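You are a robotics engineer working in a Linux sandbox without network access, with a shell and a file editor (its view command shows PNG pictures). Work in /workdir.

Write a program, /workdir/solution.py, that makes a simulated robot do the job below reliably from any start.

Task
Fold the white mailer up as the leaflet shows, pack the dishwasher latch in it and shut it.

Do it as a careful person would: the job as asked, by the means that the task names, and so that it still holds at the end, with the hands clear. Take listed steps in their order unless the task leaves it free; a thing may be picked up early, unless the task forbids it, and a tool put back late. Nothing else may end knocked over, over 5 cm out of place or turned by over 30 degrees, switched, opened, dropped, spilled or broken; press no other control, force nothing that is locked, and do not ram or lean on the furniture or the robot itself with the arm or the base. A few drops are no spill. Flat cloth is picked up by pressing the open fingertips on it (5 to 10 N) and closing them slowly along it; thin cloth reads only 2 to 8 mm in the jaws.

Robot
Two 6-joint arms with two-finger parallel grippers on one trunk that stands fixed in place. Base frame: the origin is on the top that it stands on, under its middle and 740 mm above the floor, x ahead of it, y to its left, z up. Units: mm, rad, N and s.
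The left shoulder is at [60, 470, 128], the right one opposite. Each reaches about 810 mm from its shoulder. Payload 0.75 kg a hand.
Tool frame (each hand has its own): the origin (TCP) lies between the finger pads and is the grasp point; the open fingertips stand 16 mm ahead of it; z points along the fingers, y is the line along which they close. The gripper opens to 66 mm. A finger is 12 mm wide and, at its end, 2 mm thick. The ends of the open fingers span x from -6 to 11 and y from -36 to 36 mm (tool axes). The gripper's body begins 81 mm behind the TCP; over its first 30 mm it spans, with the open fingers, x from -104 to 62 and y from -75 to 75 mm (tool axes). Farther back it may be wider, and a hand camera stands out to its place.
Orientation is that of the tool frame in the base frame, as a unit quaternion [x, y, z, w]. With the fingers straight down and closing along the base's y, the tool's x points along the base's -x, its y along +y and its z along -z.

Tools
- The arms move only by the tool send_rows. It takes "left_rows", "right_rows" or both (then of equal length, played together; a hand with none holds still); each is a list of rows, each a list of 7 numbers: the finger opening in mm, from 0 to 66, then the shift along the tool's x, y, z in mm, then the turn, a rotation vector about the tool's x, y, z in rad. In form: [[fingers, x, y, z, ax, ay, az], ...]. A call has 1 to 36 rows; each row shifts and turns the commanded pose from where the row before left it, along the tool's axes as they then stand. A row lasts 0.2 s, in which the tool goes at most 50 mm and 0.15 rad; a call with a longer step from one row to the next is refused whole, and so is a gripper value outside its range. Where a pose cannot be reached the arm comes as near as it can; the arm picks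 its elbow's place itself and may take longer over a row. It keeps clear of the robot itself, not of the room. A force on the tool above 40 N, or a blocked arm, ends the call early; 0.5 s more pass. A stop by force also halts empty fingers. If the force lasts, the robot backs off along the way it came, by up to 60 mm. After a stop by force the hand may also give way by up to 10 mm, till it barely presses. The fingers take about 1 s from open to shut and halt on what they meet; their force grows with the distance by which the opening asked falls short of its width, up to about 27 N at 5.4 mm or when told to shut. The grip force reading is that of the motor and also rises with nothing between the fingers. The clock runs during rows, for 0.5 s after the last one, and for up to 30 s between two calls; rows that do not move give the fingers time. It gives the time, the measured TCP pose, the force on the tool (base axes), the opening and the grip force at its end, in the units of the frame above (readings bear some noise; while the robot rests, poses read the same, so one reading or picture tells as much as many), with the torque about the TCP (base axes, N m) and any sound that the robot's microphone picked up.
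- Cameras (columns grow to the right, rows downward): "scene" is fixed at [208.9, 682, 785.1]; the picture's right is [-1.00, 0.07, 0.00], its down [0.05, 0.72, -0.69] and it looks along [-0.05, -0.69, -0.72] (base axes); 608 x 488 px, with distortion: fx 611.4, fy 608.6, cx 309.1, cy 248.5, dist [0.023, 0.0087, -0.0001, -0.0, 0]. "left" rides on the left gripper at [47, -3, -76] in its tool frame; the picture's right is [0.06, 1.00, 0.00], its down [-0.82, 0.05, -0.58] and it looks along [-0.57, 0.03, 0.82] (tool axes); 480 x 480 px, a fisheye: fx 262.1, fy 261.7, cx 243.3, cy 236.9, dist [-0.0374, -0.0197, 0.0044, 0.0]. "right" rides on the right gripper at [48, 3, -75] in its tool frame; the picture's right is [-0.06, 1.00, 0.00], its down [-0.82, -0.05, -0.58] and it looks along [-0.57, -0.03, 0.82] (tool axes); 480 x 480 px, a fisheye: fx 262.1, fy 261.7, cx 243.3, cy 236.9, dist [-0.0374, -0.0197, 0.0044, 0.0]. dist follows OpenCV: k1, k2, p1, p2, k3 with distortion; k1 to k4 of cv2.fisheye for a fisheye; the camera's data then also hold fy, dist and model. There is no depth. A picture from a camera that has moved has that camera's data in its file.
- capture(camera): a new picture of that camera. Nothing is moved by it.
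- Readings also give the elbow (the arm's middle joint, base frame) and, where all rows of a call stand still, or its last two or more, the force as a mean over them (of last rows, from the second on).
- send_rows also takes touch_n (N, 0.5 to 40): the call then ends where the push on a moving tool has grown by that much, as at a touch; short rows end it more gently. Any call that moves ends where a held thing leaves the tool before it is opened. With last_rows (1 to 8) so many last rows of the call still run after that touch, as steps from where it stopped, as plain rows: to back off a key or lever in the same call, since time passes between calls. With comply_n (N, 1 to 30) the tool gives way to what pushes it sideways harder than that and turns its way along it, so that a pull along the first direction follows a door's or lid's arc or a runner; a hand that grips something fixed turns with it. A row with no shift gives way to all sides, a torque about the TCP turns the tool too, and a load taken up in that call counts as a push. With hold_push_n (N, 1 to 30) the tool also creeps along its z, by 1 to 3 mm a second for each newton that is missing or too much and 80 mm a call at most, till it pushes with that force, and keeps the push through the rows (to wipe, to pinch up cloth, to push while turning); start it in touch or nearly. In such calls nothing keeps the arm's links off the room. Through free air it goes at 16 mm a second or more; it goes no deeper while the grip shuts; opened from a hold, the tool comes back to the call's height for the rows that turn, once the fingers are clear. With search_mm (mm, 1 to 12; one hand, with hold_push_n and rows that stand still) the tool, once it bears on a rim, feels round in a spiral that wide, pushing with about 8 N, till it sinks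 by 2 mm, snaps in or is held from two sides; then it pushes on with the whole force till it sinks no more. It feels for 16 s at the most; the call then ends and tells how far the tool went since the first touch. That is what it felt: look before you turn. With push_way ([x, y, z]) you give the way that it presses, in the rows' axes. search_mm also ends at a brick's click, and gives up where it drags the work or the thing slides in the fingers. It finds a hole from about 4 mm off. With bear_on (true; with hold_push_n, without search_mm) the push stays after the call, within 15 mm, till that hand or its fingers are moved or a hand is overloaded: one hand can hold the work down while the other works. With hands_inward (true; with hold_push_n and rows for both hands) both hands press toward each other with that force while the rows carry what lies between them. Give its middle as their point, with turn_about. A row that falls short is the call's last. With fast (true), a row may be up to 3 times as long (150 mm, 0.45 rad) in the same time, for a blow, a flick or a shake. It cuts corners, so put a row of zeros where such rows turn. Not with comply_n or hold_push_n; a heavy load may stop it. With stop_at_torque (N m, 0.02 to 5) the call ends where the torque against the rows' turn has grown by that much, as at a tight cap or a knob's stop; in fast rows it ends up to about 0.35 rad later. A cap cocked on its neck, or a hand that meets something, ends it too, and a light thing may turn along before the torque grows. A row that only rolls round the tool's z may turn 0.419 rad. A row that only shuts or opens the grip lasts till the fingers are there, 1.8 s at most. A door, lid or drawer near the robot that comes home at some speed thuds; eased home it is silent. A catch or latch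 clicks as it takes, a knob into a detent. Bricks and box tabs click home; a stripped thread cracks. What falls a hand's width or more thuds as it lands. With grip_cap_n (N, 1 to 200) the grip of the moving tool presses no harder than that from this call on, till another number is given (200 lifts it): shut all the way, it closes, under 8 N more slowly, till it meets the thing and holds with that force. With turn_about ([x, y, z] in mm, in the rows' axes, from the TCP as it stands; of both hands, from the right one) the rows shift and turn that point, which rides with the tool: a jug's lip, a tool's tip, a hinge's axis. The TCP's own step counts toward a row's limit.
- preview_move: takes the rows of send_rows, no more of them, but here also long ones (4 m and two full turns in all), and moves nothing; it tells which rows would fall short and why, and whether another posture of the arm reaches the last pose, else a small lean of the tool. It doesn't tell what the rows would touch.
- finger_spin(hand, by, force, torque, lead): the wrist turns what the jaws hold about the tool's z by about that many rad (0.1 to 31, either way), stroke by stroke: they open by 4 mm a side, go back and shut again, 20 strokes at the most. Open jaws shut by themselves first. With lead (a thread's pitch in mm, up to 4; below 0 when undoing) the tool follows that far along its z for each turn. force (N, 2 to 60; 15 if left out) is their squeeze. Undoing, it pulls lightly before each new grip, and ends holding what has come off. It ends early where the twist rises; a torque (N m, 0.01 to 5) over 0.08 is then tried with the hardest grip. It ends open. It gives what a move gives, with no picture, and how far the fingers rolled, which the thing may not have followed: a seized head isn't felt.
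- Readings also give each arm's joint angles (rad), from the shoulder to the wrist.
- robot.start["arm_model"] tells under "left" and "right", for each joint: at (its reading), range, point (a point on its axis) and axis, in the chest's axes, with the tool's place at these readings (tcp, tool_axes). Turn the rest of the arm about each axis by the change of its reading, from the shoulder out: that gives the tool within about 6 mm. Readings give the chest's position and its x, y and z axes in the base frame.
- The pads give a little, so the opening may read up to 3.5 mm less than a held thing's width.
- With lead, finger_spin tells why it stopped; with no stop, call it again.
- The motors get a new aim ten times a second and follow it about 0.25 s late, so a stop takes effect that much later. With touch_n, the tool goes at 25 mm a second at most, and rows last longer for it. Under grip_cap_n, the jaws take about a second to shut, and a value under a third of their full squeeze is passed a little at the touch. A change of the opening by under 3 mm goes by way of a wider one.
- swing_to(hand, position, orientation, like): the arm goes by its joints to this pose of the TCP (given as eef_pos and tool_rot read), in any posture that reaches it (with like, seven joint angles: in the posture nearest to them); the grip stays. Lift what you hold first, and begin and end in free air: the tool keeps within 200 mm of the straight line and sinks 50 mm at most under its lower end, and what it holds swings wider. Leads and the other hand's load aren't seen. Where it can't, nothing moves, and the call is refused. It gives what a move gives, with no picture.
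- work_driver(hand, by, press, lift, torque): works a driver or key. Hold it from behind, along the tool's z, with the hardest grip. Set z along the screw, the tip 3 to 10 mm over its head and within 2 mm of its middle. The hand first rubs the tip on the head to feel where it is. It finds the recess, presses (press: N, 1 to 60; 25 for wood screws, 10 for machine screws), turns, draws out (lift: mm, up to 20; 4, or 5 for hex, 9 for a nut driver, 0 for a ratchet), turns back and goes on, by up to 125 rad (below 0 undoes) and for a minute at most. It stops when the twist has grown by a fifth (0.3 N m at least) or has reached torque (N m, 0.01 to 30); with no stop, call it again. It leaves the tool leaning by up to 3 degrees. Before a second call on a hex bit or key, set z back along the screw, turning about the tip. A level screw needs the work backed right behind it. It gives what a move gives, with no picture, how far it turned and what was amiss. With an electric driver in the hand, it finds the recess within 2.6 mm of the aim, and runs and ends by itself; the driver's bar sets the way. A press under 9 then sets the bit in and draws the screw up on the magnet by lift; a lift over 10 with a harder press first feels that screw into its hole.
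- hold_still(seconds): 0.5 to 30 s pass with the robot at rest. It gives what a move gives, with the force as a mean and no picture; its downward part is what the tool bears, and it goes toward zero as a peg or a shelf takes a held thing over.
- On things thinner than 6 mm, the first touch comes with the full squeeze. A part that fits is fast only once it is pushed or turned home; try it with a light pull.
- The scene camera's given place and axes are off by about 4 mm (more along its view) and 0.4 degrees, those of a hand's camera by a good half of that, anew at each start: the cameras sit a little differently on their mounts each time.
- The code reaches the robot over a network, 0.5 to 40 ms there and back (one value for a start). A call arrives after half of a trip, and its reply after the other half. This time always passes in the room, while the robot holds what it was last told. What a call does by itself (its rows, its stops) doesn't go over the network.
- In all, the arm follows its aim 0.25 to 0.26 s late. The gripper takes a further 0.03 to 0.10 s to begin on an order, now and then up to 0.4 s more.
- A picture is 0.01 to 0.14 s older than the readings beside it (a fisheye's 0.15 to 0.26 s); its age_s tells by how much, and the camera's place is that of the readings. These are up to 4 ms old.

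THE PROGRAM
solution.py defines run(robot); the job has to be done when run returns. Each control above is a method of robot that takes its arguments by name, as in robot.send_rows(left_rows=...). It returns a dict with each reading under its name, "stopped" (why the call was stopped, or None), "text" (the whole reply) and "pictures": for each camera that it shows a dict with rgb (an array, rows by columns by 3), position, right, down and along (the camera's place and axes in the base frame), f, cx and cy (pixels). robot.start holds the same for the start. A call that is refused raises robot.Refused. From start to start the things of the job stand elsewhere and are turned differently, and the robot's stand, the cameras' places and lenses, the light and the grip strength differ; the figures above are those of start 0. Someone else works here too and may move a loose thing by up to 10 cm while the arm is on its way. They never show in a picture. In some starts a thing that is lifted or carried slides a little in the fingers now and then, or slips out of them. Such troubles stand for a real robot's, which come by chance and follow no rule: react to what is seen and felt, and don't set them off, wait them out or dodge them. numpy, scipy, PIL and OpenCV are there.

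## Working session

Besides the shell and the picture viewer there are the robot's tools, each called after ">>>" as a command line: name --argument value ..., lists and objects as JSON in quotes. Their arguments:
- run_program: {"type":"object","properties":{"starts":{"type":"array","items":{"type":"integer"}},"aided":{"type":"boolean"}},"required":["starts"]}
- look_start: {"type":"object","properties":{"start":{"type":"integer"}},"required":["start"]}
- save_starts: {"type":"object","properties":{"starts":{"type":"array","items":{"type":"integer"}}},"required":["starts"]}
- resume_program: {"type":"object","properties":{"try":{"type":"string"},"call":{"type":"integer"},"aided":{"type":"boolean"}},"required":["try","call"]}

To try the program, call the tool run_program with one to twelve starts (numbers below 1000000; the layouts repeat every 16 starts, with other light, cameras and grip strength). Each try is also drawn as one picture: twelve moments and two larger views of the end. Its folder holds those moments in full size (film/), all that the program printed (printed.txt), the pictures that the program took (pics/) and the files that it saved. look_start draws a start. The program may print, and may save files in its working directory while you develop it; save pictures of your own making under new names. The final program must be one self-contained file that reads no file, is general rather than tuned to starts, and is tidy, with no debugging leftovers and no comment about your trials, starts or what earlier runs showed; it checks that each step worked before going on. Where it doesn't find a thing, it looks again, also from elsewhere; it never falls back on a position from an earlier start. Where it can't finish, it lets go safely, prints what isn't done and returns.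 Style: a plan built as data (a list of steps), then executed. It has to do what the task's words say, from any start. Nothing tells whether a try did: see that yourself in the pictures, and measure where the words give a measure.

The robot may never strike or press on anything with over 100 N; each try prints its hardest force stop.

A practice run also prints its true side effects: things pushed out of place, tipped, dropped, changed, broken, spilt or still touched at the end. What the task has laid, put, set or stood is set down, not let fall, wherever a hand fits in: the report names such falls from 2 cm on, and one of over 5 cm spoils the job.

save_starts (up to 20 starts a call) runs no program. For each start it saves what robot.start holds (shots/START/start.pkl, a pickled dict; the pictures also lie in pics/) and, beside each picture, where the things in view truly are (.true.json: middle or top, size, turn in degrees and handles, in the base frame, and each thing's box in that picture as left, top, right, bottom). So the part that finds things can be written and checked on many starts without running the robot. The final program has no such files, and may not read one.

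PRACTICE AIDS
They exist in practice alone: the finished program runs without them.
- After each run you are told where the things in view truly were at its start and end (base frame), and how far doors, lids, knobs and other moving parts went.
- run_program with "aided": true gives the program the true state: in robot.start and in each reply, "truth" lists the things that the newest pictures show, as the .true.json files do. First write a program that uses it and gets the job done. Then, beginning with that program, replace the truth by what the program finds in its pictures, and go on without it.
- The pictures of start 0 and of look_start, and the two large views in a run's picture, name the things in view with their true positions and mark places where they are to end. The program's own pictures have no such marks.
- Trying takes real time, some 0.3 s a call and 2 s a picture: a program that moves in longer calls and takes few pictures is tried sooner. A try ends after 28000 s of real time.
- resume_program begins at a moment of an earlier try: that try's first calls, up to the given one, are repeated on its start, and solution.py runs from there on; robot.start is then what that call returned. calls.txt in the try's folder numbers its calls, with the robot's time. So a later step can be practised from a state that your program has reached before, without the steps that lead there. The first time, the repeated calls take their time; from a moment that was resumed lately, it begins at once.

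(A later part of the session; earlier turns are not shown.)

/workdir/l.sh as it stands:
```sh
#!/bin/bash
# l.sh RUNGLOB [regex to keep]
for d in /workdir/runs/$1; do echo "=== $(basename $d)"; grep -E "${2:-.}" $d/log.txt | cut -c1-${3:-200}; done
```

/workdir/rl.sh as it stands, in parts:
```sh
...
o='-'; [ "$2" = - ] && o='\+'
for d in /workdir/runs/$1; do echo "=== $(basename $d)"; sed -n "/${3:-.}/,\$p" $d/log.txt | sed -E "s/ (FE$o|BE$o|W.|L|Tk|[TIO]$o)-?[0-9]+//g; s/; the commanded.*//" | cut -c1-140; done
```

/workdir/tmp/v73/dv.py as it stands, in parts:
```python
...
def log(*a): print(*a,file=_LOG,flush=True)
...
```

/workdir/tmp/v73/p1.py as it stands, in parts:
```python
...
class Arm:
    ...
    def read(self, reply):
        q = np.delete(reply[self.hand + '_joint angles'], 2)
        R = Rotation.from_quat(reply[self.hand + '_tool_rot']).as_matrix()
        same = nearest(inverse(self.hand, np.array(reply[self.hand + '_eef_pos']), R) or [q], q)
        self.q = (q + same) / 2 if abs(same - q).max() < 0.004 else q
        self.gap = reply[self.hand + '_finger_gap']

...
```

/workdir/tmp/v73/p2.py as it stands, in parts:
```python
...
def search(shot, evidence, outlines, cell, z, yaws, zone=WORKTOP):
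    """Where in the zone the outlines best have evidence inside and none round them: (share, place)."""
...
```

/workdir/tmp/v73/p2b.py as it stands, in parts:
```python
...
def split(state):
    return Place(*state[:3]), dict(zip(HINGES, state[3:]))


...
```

```bash
cd /workdir; ./l.sh '073_start49' '.' 190 | sed -n '/-- 21/,$p'
```

```text
-- 21 crease the lid, after call 539 
     go 545 n(1 1 -2)g0.0 (205 -40 -25) FE+90 FE-90 F88 O-90 O+90 T+84 T-81 I+96 I-98 BE-90 B91 BE+90 W-92 W+92
     go 546 n(1 -1 1)g0.0 (205 -40 -25) FE+90 FE-90 F88 O-90 O+90 T+85 T-81 I+95 I-98 BE-90 B91 BE+90 W-92 W+92
     go 547 f(1 0 2)g40.0 (205 -40 -25) FE+90 FE-90 F88 O-90 O+90 T+86 T-81 I+95 I-98 BE-90 B91 BE+90 W-92 W+92
     go 548 f(1 1 1)g2.0 (205 -40 -25) FE+90 FE-90 F88 O-90 O+90 T+86 T-81 I+94 I-98 BE-90 B91 BE+90 W-92 W+92
     go 549 f(6 1 1)g2.2 (204 -40 -25) FE+90 FE-90 F88 O-90 O+90 T+87 T-81 I+93 I-98 BE-90 B91 BE+90 W-92 W+92 Tk87
     go 550 f(1 2 1)g2.0 (204 -40 -25) FE+90 FE-90 F88 O-90 O+90 T+87 T-81 I+93 I-98 BE-90 B91 BE+90 W-92 L56 W+92 Tk43
     go 552 f(3 1 0)g2.0 (204 -40 -25) FE+90 FE-90 F88 O-90 O+90 T+87 T-81 I+93 I-98 BE-90 B92 BE+90 W-92 L28 W+92 Tk41
     go 553 f(1 1 2)g30.1 n(-0 0 -1)g0.0 (204 -39 -25) FE+90 FE-90 F88 O-90 O+89 T+87 T-81 I+92 I-98 BE-90 B92 BE+90 W-92 L28 W+92 Tk41
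   saw 560 q0.91 err (-6.7 0.1 0.1) Tk52/41 T-89/81 I-90/98 | true (204 -39 -25) FE+90 FE-90 F88 O-90 O+89 T+87 T-81 I+92 I-98 BE-90 B92 BE+90 W-92 L28 W+92 Tk41
-- 22 shut the lid, after call 560 
     go 565 n(-3 -0 -0)g0.0 (204 -39 -25) FE+90 FE-90 F88 O-90 O+89 T+87 T-81 I+92 I-98 BE-90 B92 BE+90 W-92 L28 W+92 Tk41
     go 566 n(-3 -2 -0)g0.0 (204 -39 -25) FE+90 FE-90 F88 O-90 O+90 T+94 T-81 I+87 I-98 BE-90 B92 BE+90 W-92 L28 W+92 Tk41
     go 567 f(-1 0 -1)g66.1 (204 -39 -25) FE+90 FE-90 F88 O-90 O+90 T+94 T-81 I+86 I-98 BE-90 B92 BE+90 W-92 L28 W+92 Tk41
     go 568 f(-3 -2 3)g62.1 (196 -34 -29) FE+90 FE-90 F88 O-90 O+90 T+95 T-81 I+86 I-98 BE-90 B92 BE+90 W-92 L87 W+92 Tk25
     go 570 f(-2 0 2)g61.9 (197 -34 -29) FE+90 FE-90 F89 O-90 O+90 T+95 T-81 I+85 I-98 BE-90 B92 BE+90 W-92 L83 W+92 Tk32
     go 571 f(-0 -1 0)g61.7 n(0 -1 1)g0.0 (197 -34 -29) FE+90 FE-90 F89 O-90 O+90 T+94 T-81 I+85 I-98 BE-90 B92 BE+90 W-92 L54 W+92 Tk34
   saw 579 q0.95 err (-6.3 -0.3 -0.3) T-89/81 I-90/98 | true (197 -34 -29) FE+90 FE-90 F89 O-90 O+90 T+94 T-81 I+85 I-98 BE-90 B92 BE+90 W-92 L54 W+92 Tk34
   saw 584 q0.91 err (-6.7 -0.9 -1.0) T-89/81 I-90/98 | true (197 -34 -29) FE+90 FE-90 F89 O-90 O+90 T+94 T-81 I+85 I-98 BE-90 B92 BE+90 W-92 L54 W+92 Tk34
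   saw 589 q0.87 err (-5.5 -1.7 -0.0) T-89/81 I-90/98 | true (197 -34 -29) FE+90 FE-90 F89 O-90 O+90 T+94 T-81 I+85 I-98 BE-90 B92 BE+90 W-92 L54 W+92 Tk34
   FAILED 589 the lid panel rests at 57 degrees (197 -34 -29) FE+90 FE-90 F89 O-90 O+90 T+94 T-81 I+85 I-98 BE-90 B92 BE+90 W-92 L54 W+92 Tk34
   saw 598 q0.95 err (-7.0 -0.3 -0.2) Tk27/34 T-89/81 I-90/98 | true (197 -34 -29) FE+90 FE-90 F89 O-90 O+90 T+94 T-81 I+85 I-98 BE-90 B92 BE+90 W-92 L54 W+92 Tk34
-- 22 shut the lid, after call 598 
     go 602 n(-3 1 0)g0.0 (197 -34 -29) FE+90 FE-90 F89 O-90 O+90 T+94 T-81 I+85 I-98 BE-90 B92 BE+90 W-92 L54 W+92 Tk34
     go 603 n(-2 -2 -0)g0.0 (197 -34 -29) FE+90 FE-90 F89 O-90 O+90 T+94 T-81 I+85 I-98 BE-90 B92 BE+90 W-92 L54 W+92 Tk34
     go 604 f(0 0 1)g65.9 (197 -34 -29) FE+90 FE-90 F89 O-90 O+90 T+94 T-81 I+85 I-98 BE-90 B92 BE+90 W-92 L54 W+92 Tk34
     go 605 f(-2 -2 3)g61.9 (195 -33 -30) FE+90 FE-90 F89 O-90 O+90 T+94 T-81 I+85 I-98 BE-90 B92 BE+90 W-92 L87 W+92 Tk26
     go 607 f(-1 -1 1)g61.7 (195 -33 -30) FE+90 FE-90 F89 O-90 O+90 T+94 T-81 I+85 I-98 BE-90 B92 BE+90 W-92 L83 W+92 Tk32
     go 608 f(-1 -1 1)g61.7 n(0 -1 -1)g0.0 (195 -33 -30) FE+90 FE-90 F89 O-90 O+90 T+94 T-81 I+85 I-98 BE-90 B92 BE+90 W-92 L54 W+92 Tk35
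   saw 615 q0.95 err (-5.4 -0.8 -0.5) T-89/81 I-90/98 | true (195 -33 -30) FE+90 FE-90 F89 O-90 O+90 T+94 T-81 I+85 I-98 BE-90 B92 BE+90 W-92 L54 W+92 Tk35
   saw 620 q0.91 err (-5.6 -1.3 -1.1) Tk27/35 T-89/81 I-90/98 | true (195 -33 -30) FE+90 FE-90 F89 O-90 O+90 T+94 T-81 I+85 I-98 BE-90 B92 BE+90 W-92 L54 W+92 Tk35
   saw 625 q0.87 err (-4.1 -2.4 0.2) T-89/81 I-90/98 | true (195 -33 -30) FE+90 FE-90 F89 O-90 O+90 T+94 T-81 I+85 I-98 BE-90 B92 BE+90 W-92 L54 W+92 Tk35
   FAILED 625 the lid panel rests at 59 degrees (195 -33 -30) FE+90 FE-90 F89 O-90 O+90 T+94 T-81 I+85 I-98 BE-90 B92 BE+90 W-92 L54 W+92 Tk35
   saw 634 q0.95 err (-6.1 -0.5 -0.5) Tk27/35 T-89/81 I-90/98 | true (195 -33 -30) FE+90 FE-90 F89 O-90 O+90 T+94 T-81 I+85 I-98 BE-90 B92 BE+90 W-92 L54 W+92 Tk35
-- 22 shut the lid, after call 634 
     go 638 n(0 1 0)g0.0 (195 -33 -30) FE+90 FE-90 F89 O-90 O+90 T+94 T-81 I+85 I-98 BE-90 B92 BE+90 W-92 L54 W+92 Tk35
     go 639 n(1 -0 0)g0.0 (195 -33 -30) FE+90 FE-90 F89 O-90 O+90 T+94 T-81 I+85 I-98 BE-90 B92 BE+90 W-92 L54 W+92 Tk35
     go 640 f(0 1 -0)g65.7 (195 -33 -30) FE+90 FE-90 F89 O-90 O+90 T+94 T-81 I+85 I-98 BE-90 B92 BE+90 W-92 L54 W+92 Tk35
     go 641 f(-1 -2 3)g61.7 (192 -31 -32) FE+90 FE-90 F89 O-90 O+90 T+95 T-81 I+85 I-98 BE-90 B92 BE+90 W-92 L87 W+92 Tk27
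     go 643 f(-1 0 2)g61.7 (192 -30 -32) FE+90 FE-90 F90 O-90 O+90 T+95 T-81 I+85 I-98 BE-90 B92 BE+90 W-92 L82 W+92 Tk32
     go 644 f(-0 1 0)g61.7 n(0 0 -2)g0.0 (192 -30 -32) FE+90 FE-90 F90 O-90 O+90 T+95 T-81 I+85 I-98 BE-90 B92 BE+90 W-92 L54 W+92 Tk35
   saw 651 q0.95 err (-5.7 -1.0 -0.2) T+88/95 T-89/81 I-90/98 | true (192 -30 -32) FE+90 FE-90 F90 O-90 O+90 T+95 T-81 I+85 I-98 BE-90 B92 BE+90 W-92 L54 W+92 Tk35
   saw 656 q0.92 err (-5.2 -2.0 -0.5) Tk26/35 T+88/95 T-89/81 I-90/98 | true (192 -30 -32) FE+90 FE-90 F90 O-90 O+90 T+95 T-81 I+85 I-98 BE-90 B92 BE+90 W-92 L54 W+92 Tk35
   saw 661 q0.86 err (-6.3 -1.8 -0.3) Tk27/35 T+88/95 T-89/81 I-90/98 | true (192 -30 -32) FE+90 FE-90 F90 O-90 O+90 T+95 T-81 I+85 I-98 BE-90 B92 BE+90 W-92 L54 W+92 Tk35
   FAILED 661 the lid panel rests at 57 degrees (192 -30 -32) FE+90 FE-90 F90 O-90 O+90 T+95 T-81 I+85 I-98 BE-90 B92 BE+90 W-92 L54 W+92 Tk35
-- end after call 665 (192 -30 -32) FE+90 FE-90 F90 O-90 O+90 T+95 T-81 I+85 I-98 BE-90 B92 BE+90 W-92 L54 W+92 Tk35
```

```bash
cd /workdir; ./l.sh '073_start56' '.' 190 | sed -n '/-- 2 /,$p'; grep -n "out of reach" runs/073_start56/texts.txt | head -5 | cut -c1-400
```

```text
-- 2 slide the blank to the edge of the table, after call 83 
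     go 88 n(2 -0 2)g0.0 f(-0 -1 -0)g0.0 (117 -155 -9) 
     go 89 n(0 3 -0)g0.0 f(-2 -4 -1)g0.0 (117 -155 -9) 
     go 91 n(0 0 -1)g0.0 f(-0 -1 -2)g0.0 (200 -167 0) 
     go 92 n(-1 2 -1)g0.0 f(0 -0 -2)g0.0 (200 -167 0) 
   saw 99 q0.99 err (3.8 2.5 0.3) | true (200 -167 0) 
-- 3 refine the calibration, after call 99 
   calib 32 views, misfit max 2.4 (205.8 -164.5 0.2) (0.2 -0.5 -0.1 -0.1 -1.3 -0.2) (-0.5 -0.2 -0.1 3.0 -2.1 -0.5)
   err (5.8 2.5 0.2)
-- 4 fold the front wall up, after call 132 
     go 136 f(-1 -1 -1)g66.0 (200 -167 0) 
   SHORT 137 left hand out of reach, approached as far as the arm can: row 8 (row 8: the arm would meet the robot's body; short by 3.0 mm and 0.0 rad)
     go 140 f(-0 0 0)g66.0 (200 -167 0) 
   FAILED 140 the holding hand missed its spot (200 -167 0) 
   saw 152 q0.99 err (4.8 1.6 0.2) | true (200 -167 0) 
-- 4 fold the front wall up, after call 152 
     go 156 f(-0 -1 -1)g66.0 (200 -167 0) 
   SHORT 157 left hand out of reach, approached as far as the arm can: row 8 (row 8: the arm would meet the robot's body; short by 4.0 mm and 0.017 rad)
     go 160 f(-0 1 1)g66.0 (200 -167 0) 
   FAILED 160 the holding hand missed its spot (200 -167 0) 
   saw 172 q0.99 err (4.9 1.3 0.2) | true (200 -167 0) 
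-- 4 fold the front wall up, after call 172 
     go 176 f(-1 1 1)g66.0 (200 -167 0) 
   SHORT 177 left hand out of reach, approached as far as the arm can: row 8 (row 8: the arm would meet the robot's body; short by 5.0 mm and 0.017 rad)
     go 180 f(-0 1 0)g66.0 (200 -167 0) 
   FAILED 180 the holding hand missed its spot (200 -167 0) 
-- end after call 186 (200 -167 0) 
2182:left hand out of reach, approached as far as the arm can: row 8 (row 8: the arm would meet the robot's body; short by 3.0 mm and 0.0 rad)
2566:left hand out of reach, approached as far as the arm can: row 8 (row 8: the arm would meet the robot's body; short by 4.0 mm and 0.017 rad)
2950:left hand out of reach, approached as far as the arm can: row 8 (row 8: the arm would meet the robot's body; short by 5.0 mm and 0.017 rad)
```

```bash
cd /workdir; for d in runs/072_start{34,35,37,41,44} runs/073_start{48,51,54,55,59,61,62,63}; do echo "== $d"; sed -n '/-- 22/,$p' $d/log.txt | grep -E "go|saw" | sed -E 's/ (FE.|BE.|[TIO].|W.)-?[0-9]+//g' | sed -n '2,7p' | grep -v "g66\|g65" | cut -c1-110; done
```

```text
== runs/072_start34
     go 502 n(-2 -0 1)g0.0 (199 -35 -24) F86 B92 L26
     go 504 f(-2 -3 -3)g62.1 (196 -35 -26) F86 B92 L91
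     go 506 f(0 -1 -1)g61.9 (196 -34 -25) F86 B92 L91
     go 507 f(0 -0 1)g61.9 n(1 1 -1)g0.0 (196 -34 -25) F86 B92 L91
   saw 515 q0.94 err (-7.1 1.3 -0.3) L84/91/88/81/98 | true (196 -34 -25) F86 B91 L91
== runs/072_start35
     go 506 n(-1 -1 0)g0.0 (201 -39 -24) F86 B92 L26
     go 508 f(-4 -2 -3)g62.2 (200 -39 -24) F86 B92 L91
     go 510 f(0 1 -0)g62.1 (200 -39 -24) F86 B92 L91
     go 511 f(0 -0 2)g62.1 n(-1 1 -0)g0.0 (200 -39 -24) F86 B92 L91
   saw 519 q0.96 err (-8.6 4.8 -0.2) L82/91/88/96/81/98 | true (200 -39 -24) F86 B92 L91
== runs/072_start37
     go 534 n(-1 -1 1)g0.0 (191 -36 -24) F87 B92 L26
     go 536 f(-2 -4 -4)g61.7 (191 -36 -24) F87 B92 L91
     go 538 f(0 0 1)g61.5 (191 -36 -24) F87 B92 L91
     go 539 f(-1 -1 1)g61.5 n(0 -0 0)g0.0 (191 -34 -24) F87 B92 L91
   saw 547 q0.96 err (-0.9 -0.0 0.1) L82/91/88 | true (191 -34 -24) F87 B92 L91
== runs/072_start41
     go 517 n(-2 -1 1)g0.0 (197 -37 -24) F86 B92 L26
     go 519 f(-2 -4 -3)g62.1 (196 -36 -25) F86 B92 L91
     go 521 f(0 -0 1)g61.9 (196 -36 -25) F86 B92 L91
     go 522 f(1 -0 2)g61.9 n(1 1 -2)g0.0 (196 -35 -24) F86 B92 L91
   saw 530 q0.94 err (-6.2 1.0 -0.4) L83/91/88 | true (196 -35 -24) F86 B92 L91
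== runs/072_start44
     go 507 n(-0 1 1)g0.0 (190 -36 -24) F86 B92 L25
     go 509 f(-3 -3 -3)g61.7 (188 -36 -25) F86 B92 L91
     go 511 f(1 0 1)g61.7 (188 -36 -25) F86 B92 L91
     go 512 f(-0 0 1)g61.7 n(-1 0 -1)g0.0 (188 -36 -25) F86 B92 L91
   saw 520 q0.96 err (-2.1 0.8 0.1) L83/91/88/94/82/98 | true (188 -36 -25) F86 B92 L91
== runs/073_start48
     go 513 n(-0 -0 2)g0.0 (187 -34 -25) F86 B92 L25
     go 515 f(-3 -4 -4)g62.6 (186 -33 -25) F86 B92 L91
     go 517 f(1 0 0)g62.2 (186 -33 -25) F86 B92 L91
     go 518 f(0 0 2)g62.2 n(-1 -0 -0)g0.0 (186 -33 -25) F86 B92 L91
   saw 526 q0.95 err (1.8 -0.1 0.3)/88/97 | true (186 -33 -25) F86 B92 L91
== runs/073_start51
     go 512 n(-1 -1 -0)g0.0 (199 -38 -24) F86 B92 L26
     go 514 f(-4 -3 -3)g62.3 (198 -37 -25) F86 B92 L91
     go 516 f(-1 0 -0)g61.9 (198 -37 -25) F86 B92 L91
     go 517 f(-1 -0 -1)g61.9 n(0 2 -2)g0.0 (198 -37 -25) F86 B92 L91
   saw 525 q0.96 err (-6.8 4.6 0.6)/88 | true (198 -37 -25) F86 B92 L91
== runs/073_start54
     go 570 n(-2 -1 1)g0.0 (194 -37 -26) F88 B92 L26
     go 572 f(-2 -4 -4)g61.9 (193 -37 -26) F88 B92 L91
     go 574 f(0 -1 -1)g61.8 (193 -37 -26) F88 B92 L91
     go 575 f(0 1 1)g61.8 n(1 1 -1)g0.0 (193 -37 -26) F88 B92 L91
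   saw 583 q0.96 err (0.8 0.9 0.2)/89/96 | true (193 -37 -26) F88 B92 L91
== runs/073_start55
     go 564 n(-2 -2 1)g0.0 (196 -37 -24) F90 B92 L26
     go 566 f(-4 -1 -4)g62.2 (195 -36 -24) F89 B92 L91
     go 568 f(-1 0 0)g61.9 (195 -36 -24) F89 B92 L91
     go 569 f(-1 1 0)g61.9 n(1 1 0)g0.0 (195 -35 -24) F89 B92 L91
   saw 577 q0.97 err (0.2 0.1 -0.3)/89/81/98 | true (195 -35 -24) F89 B92 L91
== runs/073_start59
     go 528 n(-1 -1 0)g0.0 (192 -40 -26) F87 B92 L25
     go 530 f(-1 -4 -6)g62.5 (192 -40 -26) F86 B92 L91
     go 532 f(-0 0 0)g62.5 (192 -40 -26) F86 B92 L91
     go 533 f(0 -0 -0)g62.5 n(1 -0 1)g0.0 (192 -40 -26) F86 B92 L91
   saw 541 q0.97 err (0.2 5.0 1.1) L82/91/88/95/97 | true (192 -40 -26) F86 B92 L91
== runs/073_start61
     go 555 n(-2 -1 1)g0.0 (192 -35 -25) F88 B92 L27
     go 557 f(-1 -3 -3)g62.6 (191 -35 -25) F87 B92 L91
     go 559 f(-0 0 -1)g62.6 (191 -35 -25) F87 B92 L91
     go 560 f(-0 -0 1)g62.6 n(2 0 -2)g0.0 (191 -34 -25) F87 B92 L91
   saw 568 q0.97 err (-1.1 1.4 0.0) L83/91/88/82/97/97 | true (191 -34 -25) F87 B91 L91
== runs/073_start62
     go 522 n(-1 -1 1)g0.0 (193 -33 -24) F87 B92 L26
     go 524 f(-3 -4 -4)g62.0 (192 -33 -25) F87 B92 L91
     go 526 f(-0 0 -0)g62.0 (192 -33 -24) F87 B92 L91
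     go 527 f(1 1 3)g62.0 n(2 1 1)g0.0 (192 -32 -24) F87 B92 L91
   saw 535 q0.97 err (0.1 0.1 -0.3)/97 | true (192 -32 -24) F87 B92 L91
== runs/073_start63
     go 495 n(-2 -1 1)g0.0 (190 -35 -25) F86 B92 L26
     go 497 f(-3 -3 -2)g62.5 (187 -34 -26) F86 B92 L91
     go 499 f(1 0 0)g62.4 (187 -34 -26) F86 B92 L91
     go 500 f(0 0 -0)g62.4 n(-1 -0 -1)g0.0 (187 -34 -26) F86 B92 L91
   saw 508 q0.95 err (3.3 2.2 0.2)/88/97/96 | true (187 -34 -26) F86 B92 L91
```

```bash
cd /workdir; for s in 49 53 54 55 61 48 62; do echo "== $s"; sed -n '/-- 15 /,/-- 17/p' runs/073_start$s/log.txt | awk '/^-- 15/{n++} n<2' | sed -E "s/ (FE\+|BE\+|W.|L|Tk|[TIO]\+)-?[0-9]+//g; s/; the commanded.*//; s/\| true.*//" | sed -n '4,$p' | grep -v "saw\|^--" | cut -c6-110; done
```

```text
== 49
go 380 n(-2 -0 -1)g65.7 (231 -1 25) FE-91 F84 O-16 T-56 BE-91 B86
go 381 n(1 -1 1)g45.7 (231 -1 25) FE-91 F84 O-86 T-55 BE-91 B86
OP 382 stopped in row 11 (right hand): the held thing left the tool
go 386 n(-1 -1 -0)g41.2 (231 0 25) FE-90 F86 O-84 T-78 I-47 BE-91 B86
go 387 f(3 -0 -0)g0.0 (230 -1 25) FE-89 F86 O-84 T-78 I-50 BE-90 B86
go 388 n(-2 -4 0)g19.6 (231 0 25) FE-89 F86 O-89 T-95 I-66 BE-89 B86
go 389 n(-0 -5 7)g21.4 (231 0 25) FE-89 F86 O-89 T-95 I-65 BE-89 B86
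go 390 n(-0 -8 7)g19.3 (231 0 25) FE-89 F86 O-89 T-89 I-74 BE-89 B86
go 393 n(-1 -7 5)g22.9 (232 -2 25) FE-89 F86 O-89 T-89 I-75 BE-89 B86
go 395 n(-1 -4 5)g22.3 (233 -4 25) FE-89 F86 O-89 T-87 I-76 BE-89 B86
OP 396 stopped in row 1 (right hand): the held thing left the tool
go 397 n(1 -2 2)g65.7 f(1 -2 -4)g0.0 (234 -4 25) FE-89 F86 O-89 T-74 I-98 BE-89 B86
go 398 n(-0 -3 3)g65.7 (231 -1 25) FE-89 F86 O-89 T-74 I-98 BE-89 B86
go 407 n(1 0 1)g0.0 (231 -1 25) FE-89 F86 O-89 T-74 I-98 BE-89 B86
go 408 n(-0 0 3)g0.0 (231 -1 25) FE-89 F86 O-89 T-75 I-97 BE-89 B86
go 409 n(-0 -1 -0)g0.0 (231 -1 25) FE-89 F86 O-89 T-74 I-97 BE-89 B86
go 411 n(-1 -0 -0)g0.0 (231 -1 25) FE-89 F86 O-89 T-74 I-97 BE-89 B86
go 412 n(-1 -0 3)g0.0 (231 -1 25) FE-89 F86 O-89 T-76 I-95 BE-89 B86
go 413 n(-1 1 -1)g0.0 (231 -1 25) FE-89 F86 O-89 T-75 I-95 BE-89 B86
go 415 n(1 1 -1)g0.0 (231 -1 25) FE-89 F86 O-89 T-75 I-95 BE-89 B86
go 416 n(1 -0 2)g0.0 (231 -1 25) FE-89 F86 O-89 T-77 I-94 BE-89 B86
go 417 n(-1 -1 -2)g0.0 (231 -1 25) FE-89 F86 O-89 T-76 I-94 BE-89 B86
ILED 417 the tabs did not click home (231 -1 25) FE-89 F86 O-89 T-76 I-94 BE-89 B86
== 53
go 371 n(-2 -0 -2)g65.5 (220 5 26) F86 FE-80 O-15 T-58 B88 BE-93
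go 372 n(1 -1 2)g46.1 (220 5 26) F86 FE-91 O-90 T-57 B88 BE-93
go 373 n(-0 -1 0)g39.2 (220 5 26) F87 FE-96 O-90 T-92 I-23 B88 BE-93
go 374 f(-1 0 -3)g0.0 (220 5 26) F87 FE-92 O-88 T-95 I-21 B88 BE-93
OP 375 stopped in row 4 (right hand): the held thing left the tool
go 379 n(-1 -5 -0)g19.7 (218 9 25) F87 FE-89 O-89 T-98 I-61 B88 BE-89
go 380 n(-1 -4 8)g20.6 (218 8 25) F87 FE-89 O-89 T-98 I-61 B88 BE-89
go 381 n(-0 -7 8)g18.2 (218 9 25) F87 FE-89 O-89 T-89 I-74 B88 BE-89
go 384 n(0 -8 7)g21.3 (218 8 25) F87 FE-89 O-89 T-88 I-76 B88 BE-89
go 386 n(-0 -6 7)g21.1 (219 7 25) F87 FE-89 O-89 T-88 I-76 B88 BE-89
OP 387 stopped in row 1 (right hand): the held thing left the tool
go 388 n(-1 -6 4)g65.9 f(1 -1 -4)g0.0 (220 7 25) F87 FE-89 O-89 T-71 I-103 B88 BE-90
go 389 n(0 -5 5)g65.9 (219 9 25) F87 FE-89 O-89 T-71 I-103 B88 BE-90
go 398 n(-1 -1 0)g0.0 (219 9 25) F87 FE-89 O-89 T-71 I-103 B88 BE-90
go 399 n(-1 -0 1)g0.0 (219 9 25) F87 FE-89 O-89 T-72 I-102 B88 BE-90
go 400 n(2 -1 -1)g0.0 (219 9 25) F87 FE-89 O-89 T-72 I-102 B88 BE-90
go 402 n(1 0 0)g0.0 (219 9 25) F87 FE-89 O-89 T-72 I-102 B88 BE-90
go 403 n(-0 1 1)g0.0 (219 9 25) F87 FE-89 O-89 T-72 I-101 B88 BE-90
go 404 n(1 -0 1)g0.0 (219 9 25) F87 FE-89 O-89 T-72 I-101 B88 BE-90
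go 406 n(1 -1 -0)g0.0 (219 9 25) F87 FE-89 O-89 T-72 I-101 B88 BE-90
go 407 n(1 -1 1)g0.0 (219 9 25) F87 FE-89 O-89 T-73 I-100 B88 BE-90
go 408 n(1 1 0)g0.0 (219 9 25) F87 FE-89 O-89 T-72 I-100 B88 BE-90
ILED 408 the tabs did not click home (219 9 25) F87 FE-89 O-89 T-72 I-100 B88 BE-90
COVER FAILED 412 the right hand cannot reach
COVER FAILED 416 the right hand cannot reach
== 54
go 375 n(-3 0 1)g65.9 (217 3 25) FE-78 T-59 O-15 F84 BE-92 B87
go 376 n(-0 0 2)g46.4 (217 3 25) FE-89 T-58 O-84 F84 BE-92 B87
go 377 n(-0 -4 3)g39.6 (217 3 25) FE-104 I-35 T-77 O-88 F86 BE-92 B87
go 378 f(-1 1 -1)g0.0 (217 3 25) FE-102 I-35 T-79 O-88 F86 BE-92 B87
OP 379 stopped in row 4 (right hand): the held thing left the tool
go 383 n(-1 -3 -0)g19.5 (216 2 25) FE-89 I-61 T-98 O-89 F87 BE-89 B87
go 384 n(-0 -3 8)g20.5 (216 2 25) FE-89 I-61 T-98 O-89 F87 BE-89 B87
go 385 n(-0 -6 8)g18.7 (216 2 25) FE-89 I-71 T-91 O-89 F87 BE-89 B87
go 388 n(-0 -7 4)g22.4 (216 2 25) FE-89 I-74 T-90 O-89 F87 BE-89 B87
go 390 n(-1 -4 4)g22.4 (217 -2 25) FE-89 I-74 T-89 O-89 F87 BE-89 B87
OP 391 stopped in row 1 (right hand): the held thing left the tool
go 392 n(-1 -2 3)g66.0 f(-2 -0 -3)g0.0 (217 -1 25) FE-89 I-101 T-72 O-89 F87 BE-89 B87
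go 393 n(2 -3 3)g66.0 (216 1 26) FE-89 I-101 T-72 O-89 F87 BE-89 B87
go 402 n(0 -1 1)g0.0 (216 1 26) FE-89 I-101 T-72 O-89 F87 BE-89 B87
go 403 n(-0 -0 1)g0.0 (216 1 26) FE-89 I-99 T-74 O-89 F87 BE-89 B87
go 404 n(-0 -0 -1)g0.0 (216 1 25) FE-89 I-100 T-73 O-89 F87 BE-89 B87
go 406 n(0 0 0)g0.0 (216 1 25) FE-89 I-100 T-73 O-89 F87 BE-89 B87
go 407 n(-1 0 1)g0.0 (216 1 25) FE-89 I-98 T-74 O-89 F87 BE-89 B87
go 408 n(-1 0 -0)g0.0 (216 0 25) FE-89 I-98 T-74 O-89 F87 BE-89 B87
go 410 n(1 1 -0)g0.0 (216 0 25) FE-89 I-98 T-74 O-89 F87 BE-89 B87
go 411 n(1 1 1)g0.0 (216 0 25) FE-89 I-97 T-75 O-89 F87 BE-89 B87
go 412 n(-1 -1 -1)g0.0 (216 0 25) FE-89 I-97 T-74 O-89 F87 BE-89 B87
ILED 412 the tabs did not click home (216 0 25) FE-89 I-97 T-74 O-89 F87 BE-89 B87
== 55
go 370 n(-2 -0 -1)g66.0 (221 -1 25) F85 FE-81 O-17 T-59 B88 BE-91
go 371 n(0 -1 2)g45.6 (221 -1 25) F85 FE-89 O-87 T-59 B88 BE-91
OP 372 stopped in row 11 (right hand): the held thing left the tool
go 376 n(-0 -2 -1)g41.8 (221 0 25) F87 FE-89 O-85 T-88 I-31 B88 BE-90
go 377 f(1 0 -1)g0.0 (221 0 25) F87 FE-89 O-85 T-88 I-34 B88 BE-90
OP 378 stopped in row 4 (right hand): the held thing left the tool
go 382 n(-2 -3 -1)g19.4 (220 -1 24) F87 FE-89 O-89 T-98 I-61 B88 BE-89
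go 383 n(-0 -4 7)g20.7 (220 0 24) F87 FE-89 O-89 T-98 I-61 B88 BE-89
go 384 n(-0 -7 8)g18.7 (220 0 24) F87 FE-89 O-89 T-91 I-72 B88 BE-89
go 387 n(1 -7 5)g22.4 (221 -1 24) F87 FE-89 O-89 T-90 I-73 B88 BE-89
go 389 n(0 -7 5)g22.4 (221 -2 24) F87 FE-89 O-89 T-90 I-73 B88 BE-89
OP 390 stopped in row 1 (right hand): the held thing left the tool
go 391 n(1 -4 3)g66.0 f(-1 -0 -3)g0.0 (222 -1 25) F87 FE-89 O-89 T-72 I-102 B88 BE-89
go 392 n(1 -3 3)g66.0 (221 0 25) F87 FE-89 O-89 T-72 I-102 B88 BE-89
go 401 n(0 0 -0)g0.0 (221 0 25) F87 FE-89 O-89 T-72 I-102 B88 BE-89
go 402 n(0 -0 1)g0.0 (221 0 25) F87 FE-89 O-89 T-73 I-101 B88 BE-89
go 403 n(1 0 -2)g0.0 (221 -1 25) F87 FE-89 O-89 T-72 I-101 B88 BE-89
go 405 n(-1 0 1)g0.0 (221 -1 25) F87 FE-89 O-89 T-72 I-101 B88 BE-89
go 406 n(-1 -0 1)g0.0 (221 -1 25) F87 FE-89 O-89 T-73 I-100 B88 BE-89
go 407 n(-0 0 -1)g0.0 (221 -1 25) F87 FE-89 O-89 T-73 I-100 B88 BE-89
go 409 n(-0 0 -1)g0.0 (221 -1 25) F87 FE-89 O-89 T-73 I-100 B88 BE-89
go 410 n(-0 -0 1)g0.0 (221 -1 25) F87 FE-89 O-89 T-74 I-99 B88 BE-89
go 411 n(-0 -0 0)g0.0 (221 -1 25) F87 FE-89 O-89 T-73 I-99 B88 BE-89
ILED 411 the tabs did not click home (221 -1 25) F87 FE-89 O-89 T-73 I-99 B88 BE-89
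== 61
go 371 n(-2 1 -0)g65.6 (221 3 25) FE-82 F86 O-16 T-60 BE-89 B88
go 372 n(0 -2 3)g46.2 (221 4 25) FE-90 F86 O-90 T-59 BE-90 B88
go 373 n(-0 -1 2)g41.1 (221 4 25) FE-92 F86 O-84 T-85 I-32 BE-90 B88
go 374 f(-2 1 0)g0.0 (220 4 25) FE-92 F87 O-84 T-87 I-32 BE-90 B88
go 375 n(-2 -4 1)g19.4 (219 7 24) FE-89 F87 O-89 T-97 I-62 BE-89 B88
go 376 n(-0 -6 7)g21.1 (219 7 24) FE-89 F87 O-89 T-98 I-61 BE-89 B88
go 377 n(-0 -8 8)g20.1 (219 6 24) FE-89 F87 O-89 T-94 I-66 BE-89 B88
go 380 n(0 -7 9)g22.8 (220 4 24) FE-89 F87 O-89 T-94 I-66 BE-89 B88
go 382 n(0 -7 9)g22.8 (220 4 24) FE-89 F87 O-89 T-94 I-66 BE-89 B88
go 384 n(1 1 1)g66.0 f(-1 0 -1)g0.0 (211 18 26) FE-89 F87 O-57 T-61 I-41 BE-89 B88
go 385 n(2 0 0)g66.0 (207 24 26) FE-89 F87 O-50 T-60 I-41 BE-89 B88
ILED 401 the outer panel rests at 50 degrees (207 24 26) FE-89 F87 O-50 T-60 I-41 BE-89 B88
== 48
go 381 n(-1 -0 -0)g65.6 (218 4 25) F86 FE-81 O-15 B88 T-57 BE-92
go 382 n(0 -1 2)g46.2 (218 4 25) F86 FE-89 O-88 B88 T-56 BE-92
go 383 n(-1 -1 0)g39.1 (218 4 25) F86 FE-89 O-82 B88 T-79 I-42 BE-92
go 384 f(-1 -0 -1)g0.0 (218 4 25) F86 FE-88 O-82 B88 T-78 I-43 BE-90
OP 385 stopped in row 4 (right hand): the held thing left the tool
go 389 n(-2 -1 -3)g17.3 (217 3 25) F86 FE-89 O-89 B88 T-84 I-81 BE-89
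go 390 n(-3 -2 -4)g17.0 (216 4 26) t1 F86 FE-89 O-89 B88 T-76 I-95 BE-89
go 391 n(-3 2 -5)g8.2 (217 1 26) F86 FE-90 O-90 B88 T-72 I-108 BE-90
ard 394 click, click
go 394 n(-3 3 -2)g8.8 (218 0 26) F86 FE-90 O-90 B88 T-81 I-99 BE-90
go 396 n(0 5 -1)g15.6 (219 1 25) F86 FE-90 O-90 B88 T-81 I-98 BE-90
go 398 n(0 0 -0)g65.6 f(-0 0 -0)g0.0 (219 1 25) F86 FE-90 O-90 B88 T-81 I-98 BE-90
go 399 n(1 1 -0)g65.6 (219 1 25) F86 FE-90 O-90 B88 T-81 I-98 BE-90
== 62
go 386 n(-2 -2 -1)g66.0 (220 4 26) FE-82 F86 O-18 T-54 BE-90 B89
go 387 n(0 -1 2)g45.6 (220 4 26) FE-90 F86 O-89 T-54 BE-90 B89
go 388 n(-1 -4 1)g41.2 (220 4 26) FE-102 F87 O-90 T-89 I-22 BE-90 B89
OP 389 stopped in row 1 (right hand): the held thing left the tool
go 393 f(1 -0 -1)g0.0 (220 4 26) FE-94 F88 O-88 T-94 I-28 BE-90 B89
go 394 n(-1 -4 -0)g18.9 (219 7 25) FE-89 F88 O-89 T-98 I-61 BE-89 B89
OP 395 stopped in row 3 (right hand): the held thing left the tool
go 399 n(-0 -4 4)g21.7 (220 5 25) FE-89 F88 O-89 T-97 I-62 BE-89 B89
go 400 n(-1 -0 4)g8.7 (220 4 26) FE-90 F88 O-90 T-71 I-109 BE-90 B89
ard 403 click, click
go 403 n(-2 1 -1)g9.3 (220 3 26) FE-90 F88 O-90 T-82 I-98 BE-90 B89
go 405 n(-1 3 -0)g16.1 (220 3 26) FE-90 F88 O-90 T-82 I-97 BE-90 B89
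go 407 n(1 2 0)g66.0 f(0 -0 0)g0.0 (220 3 26) FE-90 F88 O-90 T-82 I-97 BE-90 B89
go 408 n(2 3 0)g66.0 (220 3 26) FE-90 F88 O-90 T-82 I-97 BE-90 B89
```

```bash
cd /workdir; for s in 58; do echo "== $s"; sed -n '/-- 9 /,/-- 12/p' runs/073_start$s/log.txt | sed -E "s/ (FE-|BE-|W.|L|Tk|[TIO]-)-?[0-9]+//g; s/; the commanded.*//; s/\| true.*//" | grep -v "saw\|^--" | cut -c6-110 | sed -n '9,58p'; done; for s in 48 49 51 53 54 55 59 61 62 63; do echo "== $s"; sed -n '/-- 10 /,/-- 11/p' runs/073_start$s/log.txt | grep " go " | sed -E "s/ (FE.|BE.|W.|L|Tk|F|B|[TIO]-)-?[0-9]+//g; s/\([0-9]{3} [-0-9 ]*\)//; s/go [0-9]+//" | sed -n '5,6p;8,11p' | tr -s ' ' | tr '\n' '|'; echo; done
```

```text
== 58
go 239 n(1 2 -1)g35.7 (218 -116 -24) F87 I+6 FE+74 T+6 O+14 B78 BE+90
go 240 n(1 4 -3)g1.9 (218 -116 -24) F87 I+10 FE+74 T+11 O+19 B78 BE+90
go 241 n(1 -6 3)g2.1 (218 -116 -24) F87 I+17 FE+74 T+90 O+3 B78 BE+90
go 243 n(1 -1 -1)g1.9 (217 -116 -24) F84 I+7 FE+77 T+65 O+24 B78 BE+90
go 244 n(1 -0 -1)g36.2 (217 -116 -24) F84 I+6 FE+77 T+52 O+14 B78 BE+90
go 245 f(0 -1 -1)g0.0 (215 -117 -24) F84 I+6 FE+77 T+52 O+14 B77 BE+90
go 256 f(1 -1 0)g0.0 (215 -117 -24) F84 I+6 FE+77 T+52 O+14 B77 BE+90
go 257 f(-0 -2 -2)g0.0 (215 -117 -24) F84 I+6 FE+77 T+52 O+14 B77 BE+90
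go 258 n(-0 -0 0)g65.9 (215 -117 -24) F84 I+6 FE+77 T+52 O+14 B77 BE+90
go 259 n(2 -1 4)g46.1 (215 -118 -24) F82 I+6 FE+89 T+52 O+87 B77 BE+90
go 260 n(1 -3 2)g43.2 (215 -118 -24) F82 I+59 FE+90 T+55 O+90 B79 BE+102
go 261 f(1 1 -1)g0.0 (215 -118 -24) F82 I+62 FE+90 T+58 O+89 B79 BE+97
OP 262 stopped in row 4 (left hand): the held thing left the tool
OP 263 stopped (left hand): the held thing left the tool
go 266 n(-1 -0 -3)g17.4 (215 -116 -23) F82 I+95 FE+89 T+72 O+89 B82 BE+89
go 267 n(-4 -1 -8)g27.0 (215 -111 -23) F82 I+100 FE+89 T+55 O+88 B82 BE+89
go 268 n(-3 2 -8)g25.6 (217 -106 -23) F82 I+107 FE+89 T+50 O+89 B82 BE+89
go 271 n(-3 4 -1)g25.3 (219 -105 -23) F82 I+109 FE+89 T+48 O+89 B82 BE+89
go 273 n(-2 2 -1)g25.3 (219 -106 -23) F82 I+109 FE+89 T+48 O+89 B82 BE+89
go 275 n(-1 2 -3)g65.4 f(-0 1 1)g0.0 (203 -147 -23) t2 F82 I+117 FE+89 T+42 O+89 B82 BE+89
go 276 n(2 2 -3)g65.4 (208 -127 -25) F82 I+68 FE+87 T+44 O+51 B82 BE+85
ILED 292 the outer panel rests at 48 degrees (208 -127 -25) F82 I+68 FE+87 T+44 O+51 B77 BE+85
go 305 f(-1 0 1)g0.0 (208 -127 -25) F82 I+68 FE+87 T+44 O+51 B77 BE+85
go 306 f(-1 -3 -1)g0.0 (208 -127 -25) F82 I+68 FE+87 T+44 O+51 B77 BE+85
go 307 n(-2 -0 1)g65.4 (208 -127 -25) F82 I+68 FE+87 T+44 O+51 B77 BE+85
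go 308 n(0 -2 4)g45.6 (208 -127 -25) F82 I+68 FE+90 T+44 O+88 B77 BE+90
go 309 n(0 -4 4)g42.6 (208 -127 -25) F82 I+92 FE+90 T+22 O+86 B79 BE+105
go 310 f(1 0 -1)g0.0 (208 -127 -25) F82 I+92 FE+90 T+24 O+86 B80 BE+101
go 311 n(0 -12 12)g35.8 (208 -127 -25) F82 I+114 FE+90 T+5 O+90 B81 BE+104
OP 312 stopped in row 4 (left hand): the held thing left the tool
go 316 n(-1 0 -6)g19.0 (210 -125 -25) F82 I+106 FE+89 T+62 O+89 B82 BE+89
go 317 n(-3 1 -6)g8.3 (208 -124 -25) F82 I+116 FE+90 T+64 O+90 B82 BE+90
go 320 n(-2 3 -1)g8.6 (209 -123 -25) F82 I+113 FE+90 T+66 O+90 B82 BE+90
go 322 n(1 3 2)g15.5 (214 -121 -25) t1 F82 I+111 FE+89 T+61 O+90 B82 BE+89
go 324 n(-1 1 0)g65.9 f(1 -1 -0)g0.0 (202 -141 -25) F82 I+68 FE+88 T+35 O+58 B80 BE+87
go 325 n(3 1 0)g65.9 (197 -149 -25) F82 I+68 FE+88 T+35 O+52 B80 BE+87
ILED 341 the outer panel rests at 50 degrees (197 -149 -25) F82 I+68 FE+88 T+35 O+52 B79 BE+87
go 354 n(-1 0 0)g38.1 (197 -149 -25) F82 I+68 FE+88 T+35 O+52 B79 BE+87
go 355 n(-1 1 -2)g1.9 (197 -149 -25) F81 I+68 FE+88 T+35 O+52 B79 BE+87
go 356 n(-0 2 -2)g1.9 (197 -150 -25) t4 F77 I+68 FE+88 T+35 O+52 B78 BE+87
go 358 n(-0 -0 -0)g1.9 (220 -108 -24) t1 F80 I+68 FE+88 T+35 O+52 B78 BE+87
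go 359 n(-0 0 -1)g38.1 (220 -108 -24) F80 I+68 FE+88 T+35 O+52 B78 BE+87
go 369 f(-0 -1 1)g0.0 (220 -108 -24) F80 I+68 FE+88 T+35 O+52 B78 BE+87
go 370 f(-2 -2 -1)g0.0 (220 -108 -24) F80 I+68 FE+88 T+35 O+52 B78 BE+87
go 371 n(-1 1 -0)g65.9 (220 -108 -24) F80 I+68 FE+88 T+35 O+52 B78 BE+87
go 372 n(0 -1 3)g45.9 (220 -108 -24) F80 I+68 FE+89 T+34 O+87 B78 BE+90
go 373 n(-0 -5 4)g41.9 (220 -109 -24) F80 I+94 FE+89 T+21 O+88 B80 BE+106
OP 374 stopped in row 12 (left hand): the held thing left the tool
OP 376 stopped (left hand): the held thing left the tool
go 378 f(-1 0 -3)g0.0 (218 -108 -24) F83 I+95 FE+88 T+41 O+85 B83 BE+88
== 48
 n(1 1 -3)g41.5 O+90 T+71 I+57| f(-1 -1 -1)g0.0 O+88 T+75 I+55| n(-0 -2 0)g19.7 O+89 T+82 I+85| n(-1 -2 0)g8.5 O+90 T+71 I+109| n(-1 -1 7)g8.5 O+90 T+80 I+100| n(-1 1 1)g16.3 O+90 T+80 I+99|
== 49
 n(0 1 -3)g43.9 O+91 T+74 I+46| f(0 2 -1)g0.0 O+90 T+78 I+46| n(-0 -0 1)g20.3 O+89 T+86 I+80| n(-0 -0 0)g8.5 O+90 T+71 I+109| n(-2 1 -2)g8.8 O+90 T+79 I+101| n(1 3 -1)g21.4 O+90 T+80 I+99|
== 51
 n(-0 -2 -1)g41.0 I+49 T+71 O+89| f(0 0 -1)g0.0 I+49 T+75 O+89| n(-0 -1 -3)g19.4 I+88 T+80 O+89| n(-2 -1 -3)g8.4 I+110 T+71 O+90| n(-2 2 -1)g9.1 I+103 T+77 O+90| n(2 3 1)g16.7 I+101 T+78 O+90|
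== 53
 n(-2 1 -5)g41.0 I+56 T+74 O+87| f(1 -1 -1)g0.0 I+54 T+76 O+87| n(-1 -1 -1)g19.5 I+87 T+81 O+89| n(-2 -1 -1)g8.3 I+110 T+70 O+90| n(-2 -0 6)g8.3 I+108 T+73 O+90| n(-1 1 -0)g16.0 I+103 T+76 O+90|
== 54
 n(0 -4 2)g41.8 O+91 T+62 I+53| f(1 0 -2)g0.0 O+88 T+78 I+46| n(-1 -1 -4)g17.7 O+90 T+76 I+103| n(-3 -1 -5)g8.1 O+90 T+78 I+103| n(-3 1 -0)g9.1 O+90 T+80 I+100| n(-0 3 -0)g15.7 O+90 T+80 I+99|
== 55
 n(-0 -2 -1)g41.1 I+52 T+71 O+89| f(0 1 -1)g0.0 I+52 T+74 O+88| n(-1 -1 -3)g18.0 I+92 T+78 O+89| n(-3 -0 -5)g8.2 I+110 T+71 O+90| n(-3 2 -0)g8.8 I+101 T+79 O+90| n(1 3 0)g16.3 I+99 T+80 O+90|
== 59
 n(-1 -3 0)g41.4 I+57 T+62 O+89| f(2 1 -0)g0.0 I+56 T+72 O+87| n(-0 0 -5)g18.9 I+98 T+71 O+89| n(-2 0 -5)g8.4 I+110 T+70 O+90| n(-2 1 2)g8.4 I+109 T+71 O+90| n(-0 1 1)g16.1 I+105 T+74 O+90|
== 61
 n(1 -1 -1)g39.4 O+90 T+74 I+49| f(-0 -1 -0)g0.0 O+89 T+80 I+47| n(-0 -3 4)g19.7 O+89 T+85 I+80| n(-1 -2 4)g8.5 O+90 T+71 I+109| n(-2 -0 -1)g9.5 O+90 T+80 I+100| n(0 1 -0)g16.7 O+90 T+80 I+99|
== 62
 n(1 -2 2)g41.2 I+54 T+63 O+91| f(2 1 1)g0.0 I+54 T+74 O+88| n(-0 -0 -3)g19.2 I+88 T+80 O+89| n(-1 -1 -3)g8.4 I+109 T+71 O+90| n(-1 0 5)g8.4 I+107 T+74 O+90| n(-0 1 -1)g16.4 I+101 T+78 O+90|
== 63
 n(-1 -2 -1)g41.4 I+45 T+76 O+88| f(-0 1 -1)g0.0 I+45 T+78 O+87| n(-1 -2 -1)g19.8 I+85 T+82 O+89| n(-2 -1 -2)g8.3 I+109 T+71 O+90| n(-2 -1 5)g8.5 I+103 T+78 O+90| n(-0 2 0)g15.7 I+99 T+80 O+90|
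```

```bash
cd /workdir; cat > t22.py <<'E'
import re,glob,sys
def val(l,k):
    m=re.search(' '+re.escape(k)+r'(-?\d+)',l); return int(m[1]) if m else 0
for side,a,b in(('+',9,10),('-',14,15)):
  print('side',side)
  for d in sorted(sum((glob.glob('runs/'+g) for g in sys.argv[1:]),[])):
    L=open(d+'/log.txt').read(); 
    m=re.search(r'-- %d crease.*?\n(.*?)\n-- %d roll.*?\n(.*?)\n(--|$)'%(a,b),L,re.S)
    if not m: continue
    c=[l for l in m[1].split('\n') if ' go ' in l]; r=[l for l in m[2].split('\n') if ' go ' in l]
    f=lambda l:'%d/%d/%d'%tuple(val(l,k+side) for k in 'OTI')
    g=lambda l:re.search(r'n\((.*?)\)g([\d.]+)',l)
    print(d[5:].replace('_start',':'),'|',g(c[-5])[1],f(c[-5]),'>',g(c[-4])[1],f(c[-4]),'rest',f(c[-1]),'|',*[f(r[i])+'('+g(r[i])[1].split(' ',1)[1]+')' for i in (4,6,7,8) if g(r[i])], 'g'+g(r[8])[2] if g(r[8]) else '')
E
python3 t22.py '073*'
```

```text
side +
073:48 | 0 3 -3 18/16/6 > 1 -3 2 4/102/5 rest 16/60/0 | 90/71/57(1 -3) 89/80/85(-1 -3) 89/82/85(-2 0) 90/71/109(-2 0) g8.5
073:49 | -1 4 -2 23/14/3 > -0 1 5 11/90/11 rest 19/55/0 | 91/74/46(1 -3) 89/85/79(-1 -4) 89/86/80(-0 1) 90/71/109(-0 0) g8.5
073:51 | 1 3 -4 19/12/9 > 2 -6 3 4/95/12 rest 14/56/0 | 89/71/49(-2 -1) 89/78/86(-3 -2) 89/80/88(-1 -3) 90/71/110(-1 -3) g8.4
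073:53 | 0 2 -3 22/18/3 > 1 -1 5 10/96/6 rest 17/57/0 | 87/74/56(1 -5) 89/80/85(-1 -4) 89/81/87(-1 -1) 90/70/110(-1 -1) g8.3
073:54 | 1 3 -3 20/14/7 > 1 -4 2 4/103/6 rest 15/60/0 | 91/62/53(-4 2) 89/81/86(-1 -3) 90/76/103(-1 -4) 90/78/103(-1 -5) g8.1
073:55 | 2 3 -2 22/14/5 > 2 -3 3 6/101/5 rest 16/59/0 | 89/71/52(-2 -1) 89/80/88(-2 -2) 89/78/92(-1 -3) 90/71/110(-0 -5) g8.2
073:58 | 1 4 -3 19/11/10 > 1 -6 3 3/90/17 rest 14/52/6 | 90/55/59(-3 2) 89/72/95(-0 -3) 88/55/100(-1 -8) 89/50/107(2 -8) g25.6
073:59 | 2 3 -2 20/10/10 > 2 -6 4 3/93/14 rest 14/54/0 | 89/62/57(-3 0) 89/68/96(-2 -1) 89/71/98(0 -5) 90/70/110(0 -5) g8.4
073:61 | 2 6 -2 20/12/8 > 2 -3 3 4/98/10 rest 14/58/0 | 90/74/49(-1 -1) 89/85/80(-3 -2) 89/85/80(-3 4) 90/71/109(-2 4) g8.5
073:62 | 1 4 -4 18/13/8 > 2 -5 2 4/101/7 rest 14/59/0 | 91/63/54(-2 2) 89/77/88(-2 -2) 89/80/88(-0 -3) 90/71/109(-1 -3) g8.4
073:63 | -0 3 -3 20/14/6 > 0 -5 2 6/102/6 rest 16/59/0 | 88/76/45(-2 -1) 89/80/84(-3 -1) 89/82/85(-2 -1) 90/71/109(-1 -2) g8.3
side -
073:48 | -1 3 -3 21/11/8 > 1 -5 2 5/98/10 rest 27/57/0 | 82/79/42(-1 0) 89/84/81(-1 -3) 89/76/95(-2 -4) 90/72/108(2 -5) g8.2
073:49 | -1 1 -2 22/15/4 > -1 -2 5 8/88/14 rest 17/56/0 | 84/78/47(-1 -0) 89/95/66(-4 0) 89/95/65(-5 7) 89/89/74(-8 7) g19.3
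073:51 | -0 3 -2 21/13/6 > 0 -4 1 3/104/6 rest 16/60/0 | 82/79/42(-2 2) 89/89/74(-4 -1) 89/90/73(-4 4) 90/75/105(-4 4) g8.4
073:53 | 0 4 -2 20/11/8 > 1 -5 2 3/99/9 rest 26/58/0 | 90/92/23(-1 0) 89/98/61(-5 -0) 89/98/61(-4 8) 89/89/74(-7 8) g18.2
073:54 | -1 2 -3 20/12/8 > -1 -5 1 3/101/8 rest 28/59/0 | 88/77/35(-4 3) 89/98/61(-3 -0) 89/98/61(-3 8) 89/91/71(-6 8) g18.7
073:55 | 1 2 -2 22/14/3 > 1 -3 2 7/102/4 rest 18/59/0 | 85/88/31(-2 -1) 89/98/61(-3 -1) 89/98/61(-4 7) 89/91/72(-7 8) g18.7
073:59 | -0 3 -2 23/11/6 > 0 -4 1 6/100/6 rest 17/59/0 | 81/77/43(-2 -0) 89/88/76(-3 -1) 89/83/83(-2 -2) 90/71/109(-1 -2) g8.4
073:61 | -1 3 -3 20/13/6 > -0 -4 2 4/102/5 rest 16/60/0 | 84/85/32(-1 2) 89/97/62(-4 1) 89/98/61(-6 7) 89/94/66(-8 8) g20.1
073:62 | -0 2 -4 22/15/4 > 0 -2 5 12/89/12 rest 19/54/0 | 90/89/22(-4 1) 89/98/61(-4 -0) 89/97/62(-4 4) 90/71/109(-0 4) g8.7
073:63 | 0 3 -1 24/13/4 > 1 0 5 10/89/14 rest 18/55/0 | 87/91/29(-2 -1) 89/98/61(-5 1) 89/98/62(-3 7) 90/71/109(-2 5) g8.4
```

```bash
cd /workdir; ls runs/073_start58 | grep -v pkl; sed -n '262,268p' runs/073_start58/calls.txt | cut -c1-300; awk '/^## 26[2-8] /{p=1} /^## 269/{p=0} p' runs/073_start58/texts.txt | grep -E "^##|left_finger|stopped|left the|fingers|grip" | cut -c1-200
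```

```text
calls.txt
film
film.png
log.txt
pics
printed.txt
solution.py
texts.txt
262 508.0 s send_rows
263 509.0 s swing_to
264 510.2 s swing_to
265 511.4 s send_rows
266 512.9 s send_rows
267 514.7 s send_rows
268 515.8 s send_rows
## 262 send_rows
left_finger_gap: 21.1
left_finger_force: 3.3
stopped in row 4 (left hand): the held thing left the tool; the commanded pose is now the measured one
## 263 swing_to
left_finger_gap: 19.7
left_finger_force: 1.7
stopped (left hand): the held thing left the tool; the commanded pose is now the measured one
## 264 swing_to
left_finger_gap: 18.2
left_finger_force: 3.8
## 265 send_rows
left_finger_gap: 17.3
left_finger_force: 3.1
## 266 send_rows
left_finger_gap: 17.4
left_finger_force: 2.0
## 267 send_rows
left_finger_gap: 27.0
left_finger_force: 18.6
## 268 send_rows
left_finger_gap: 25.6
left_finger_force: 19.9
```

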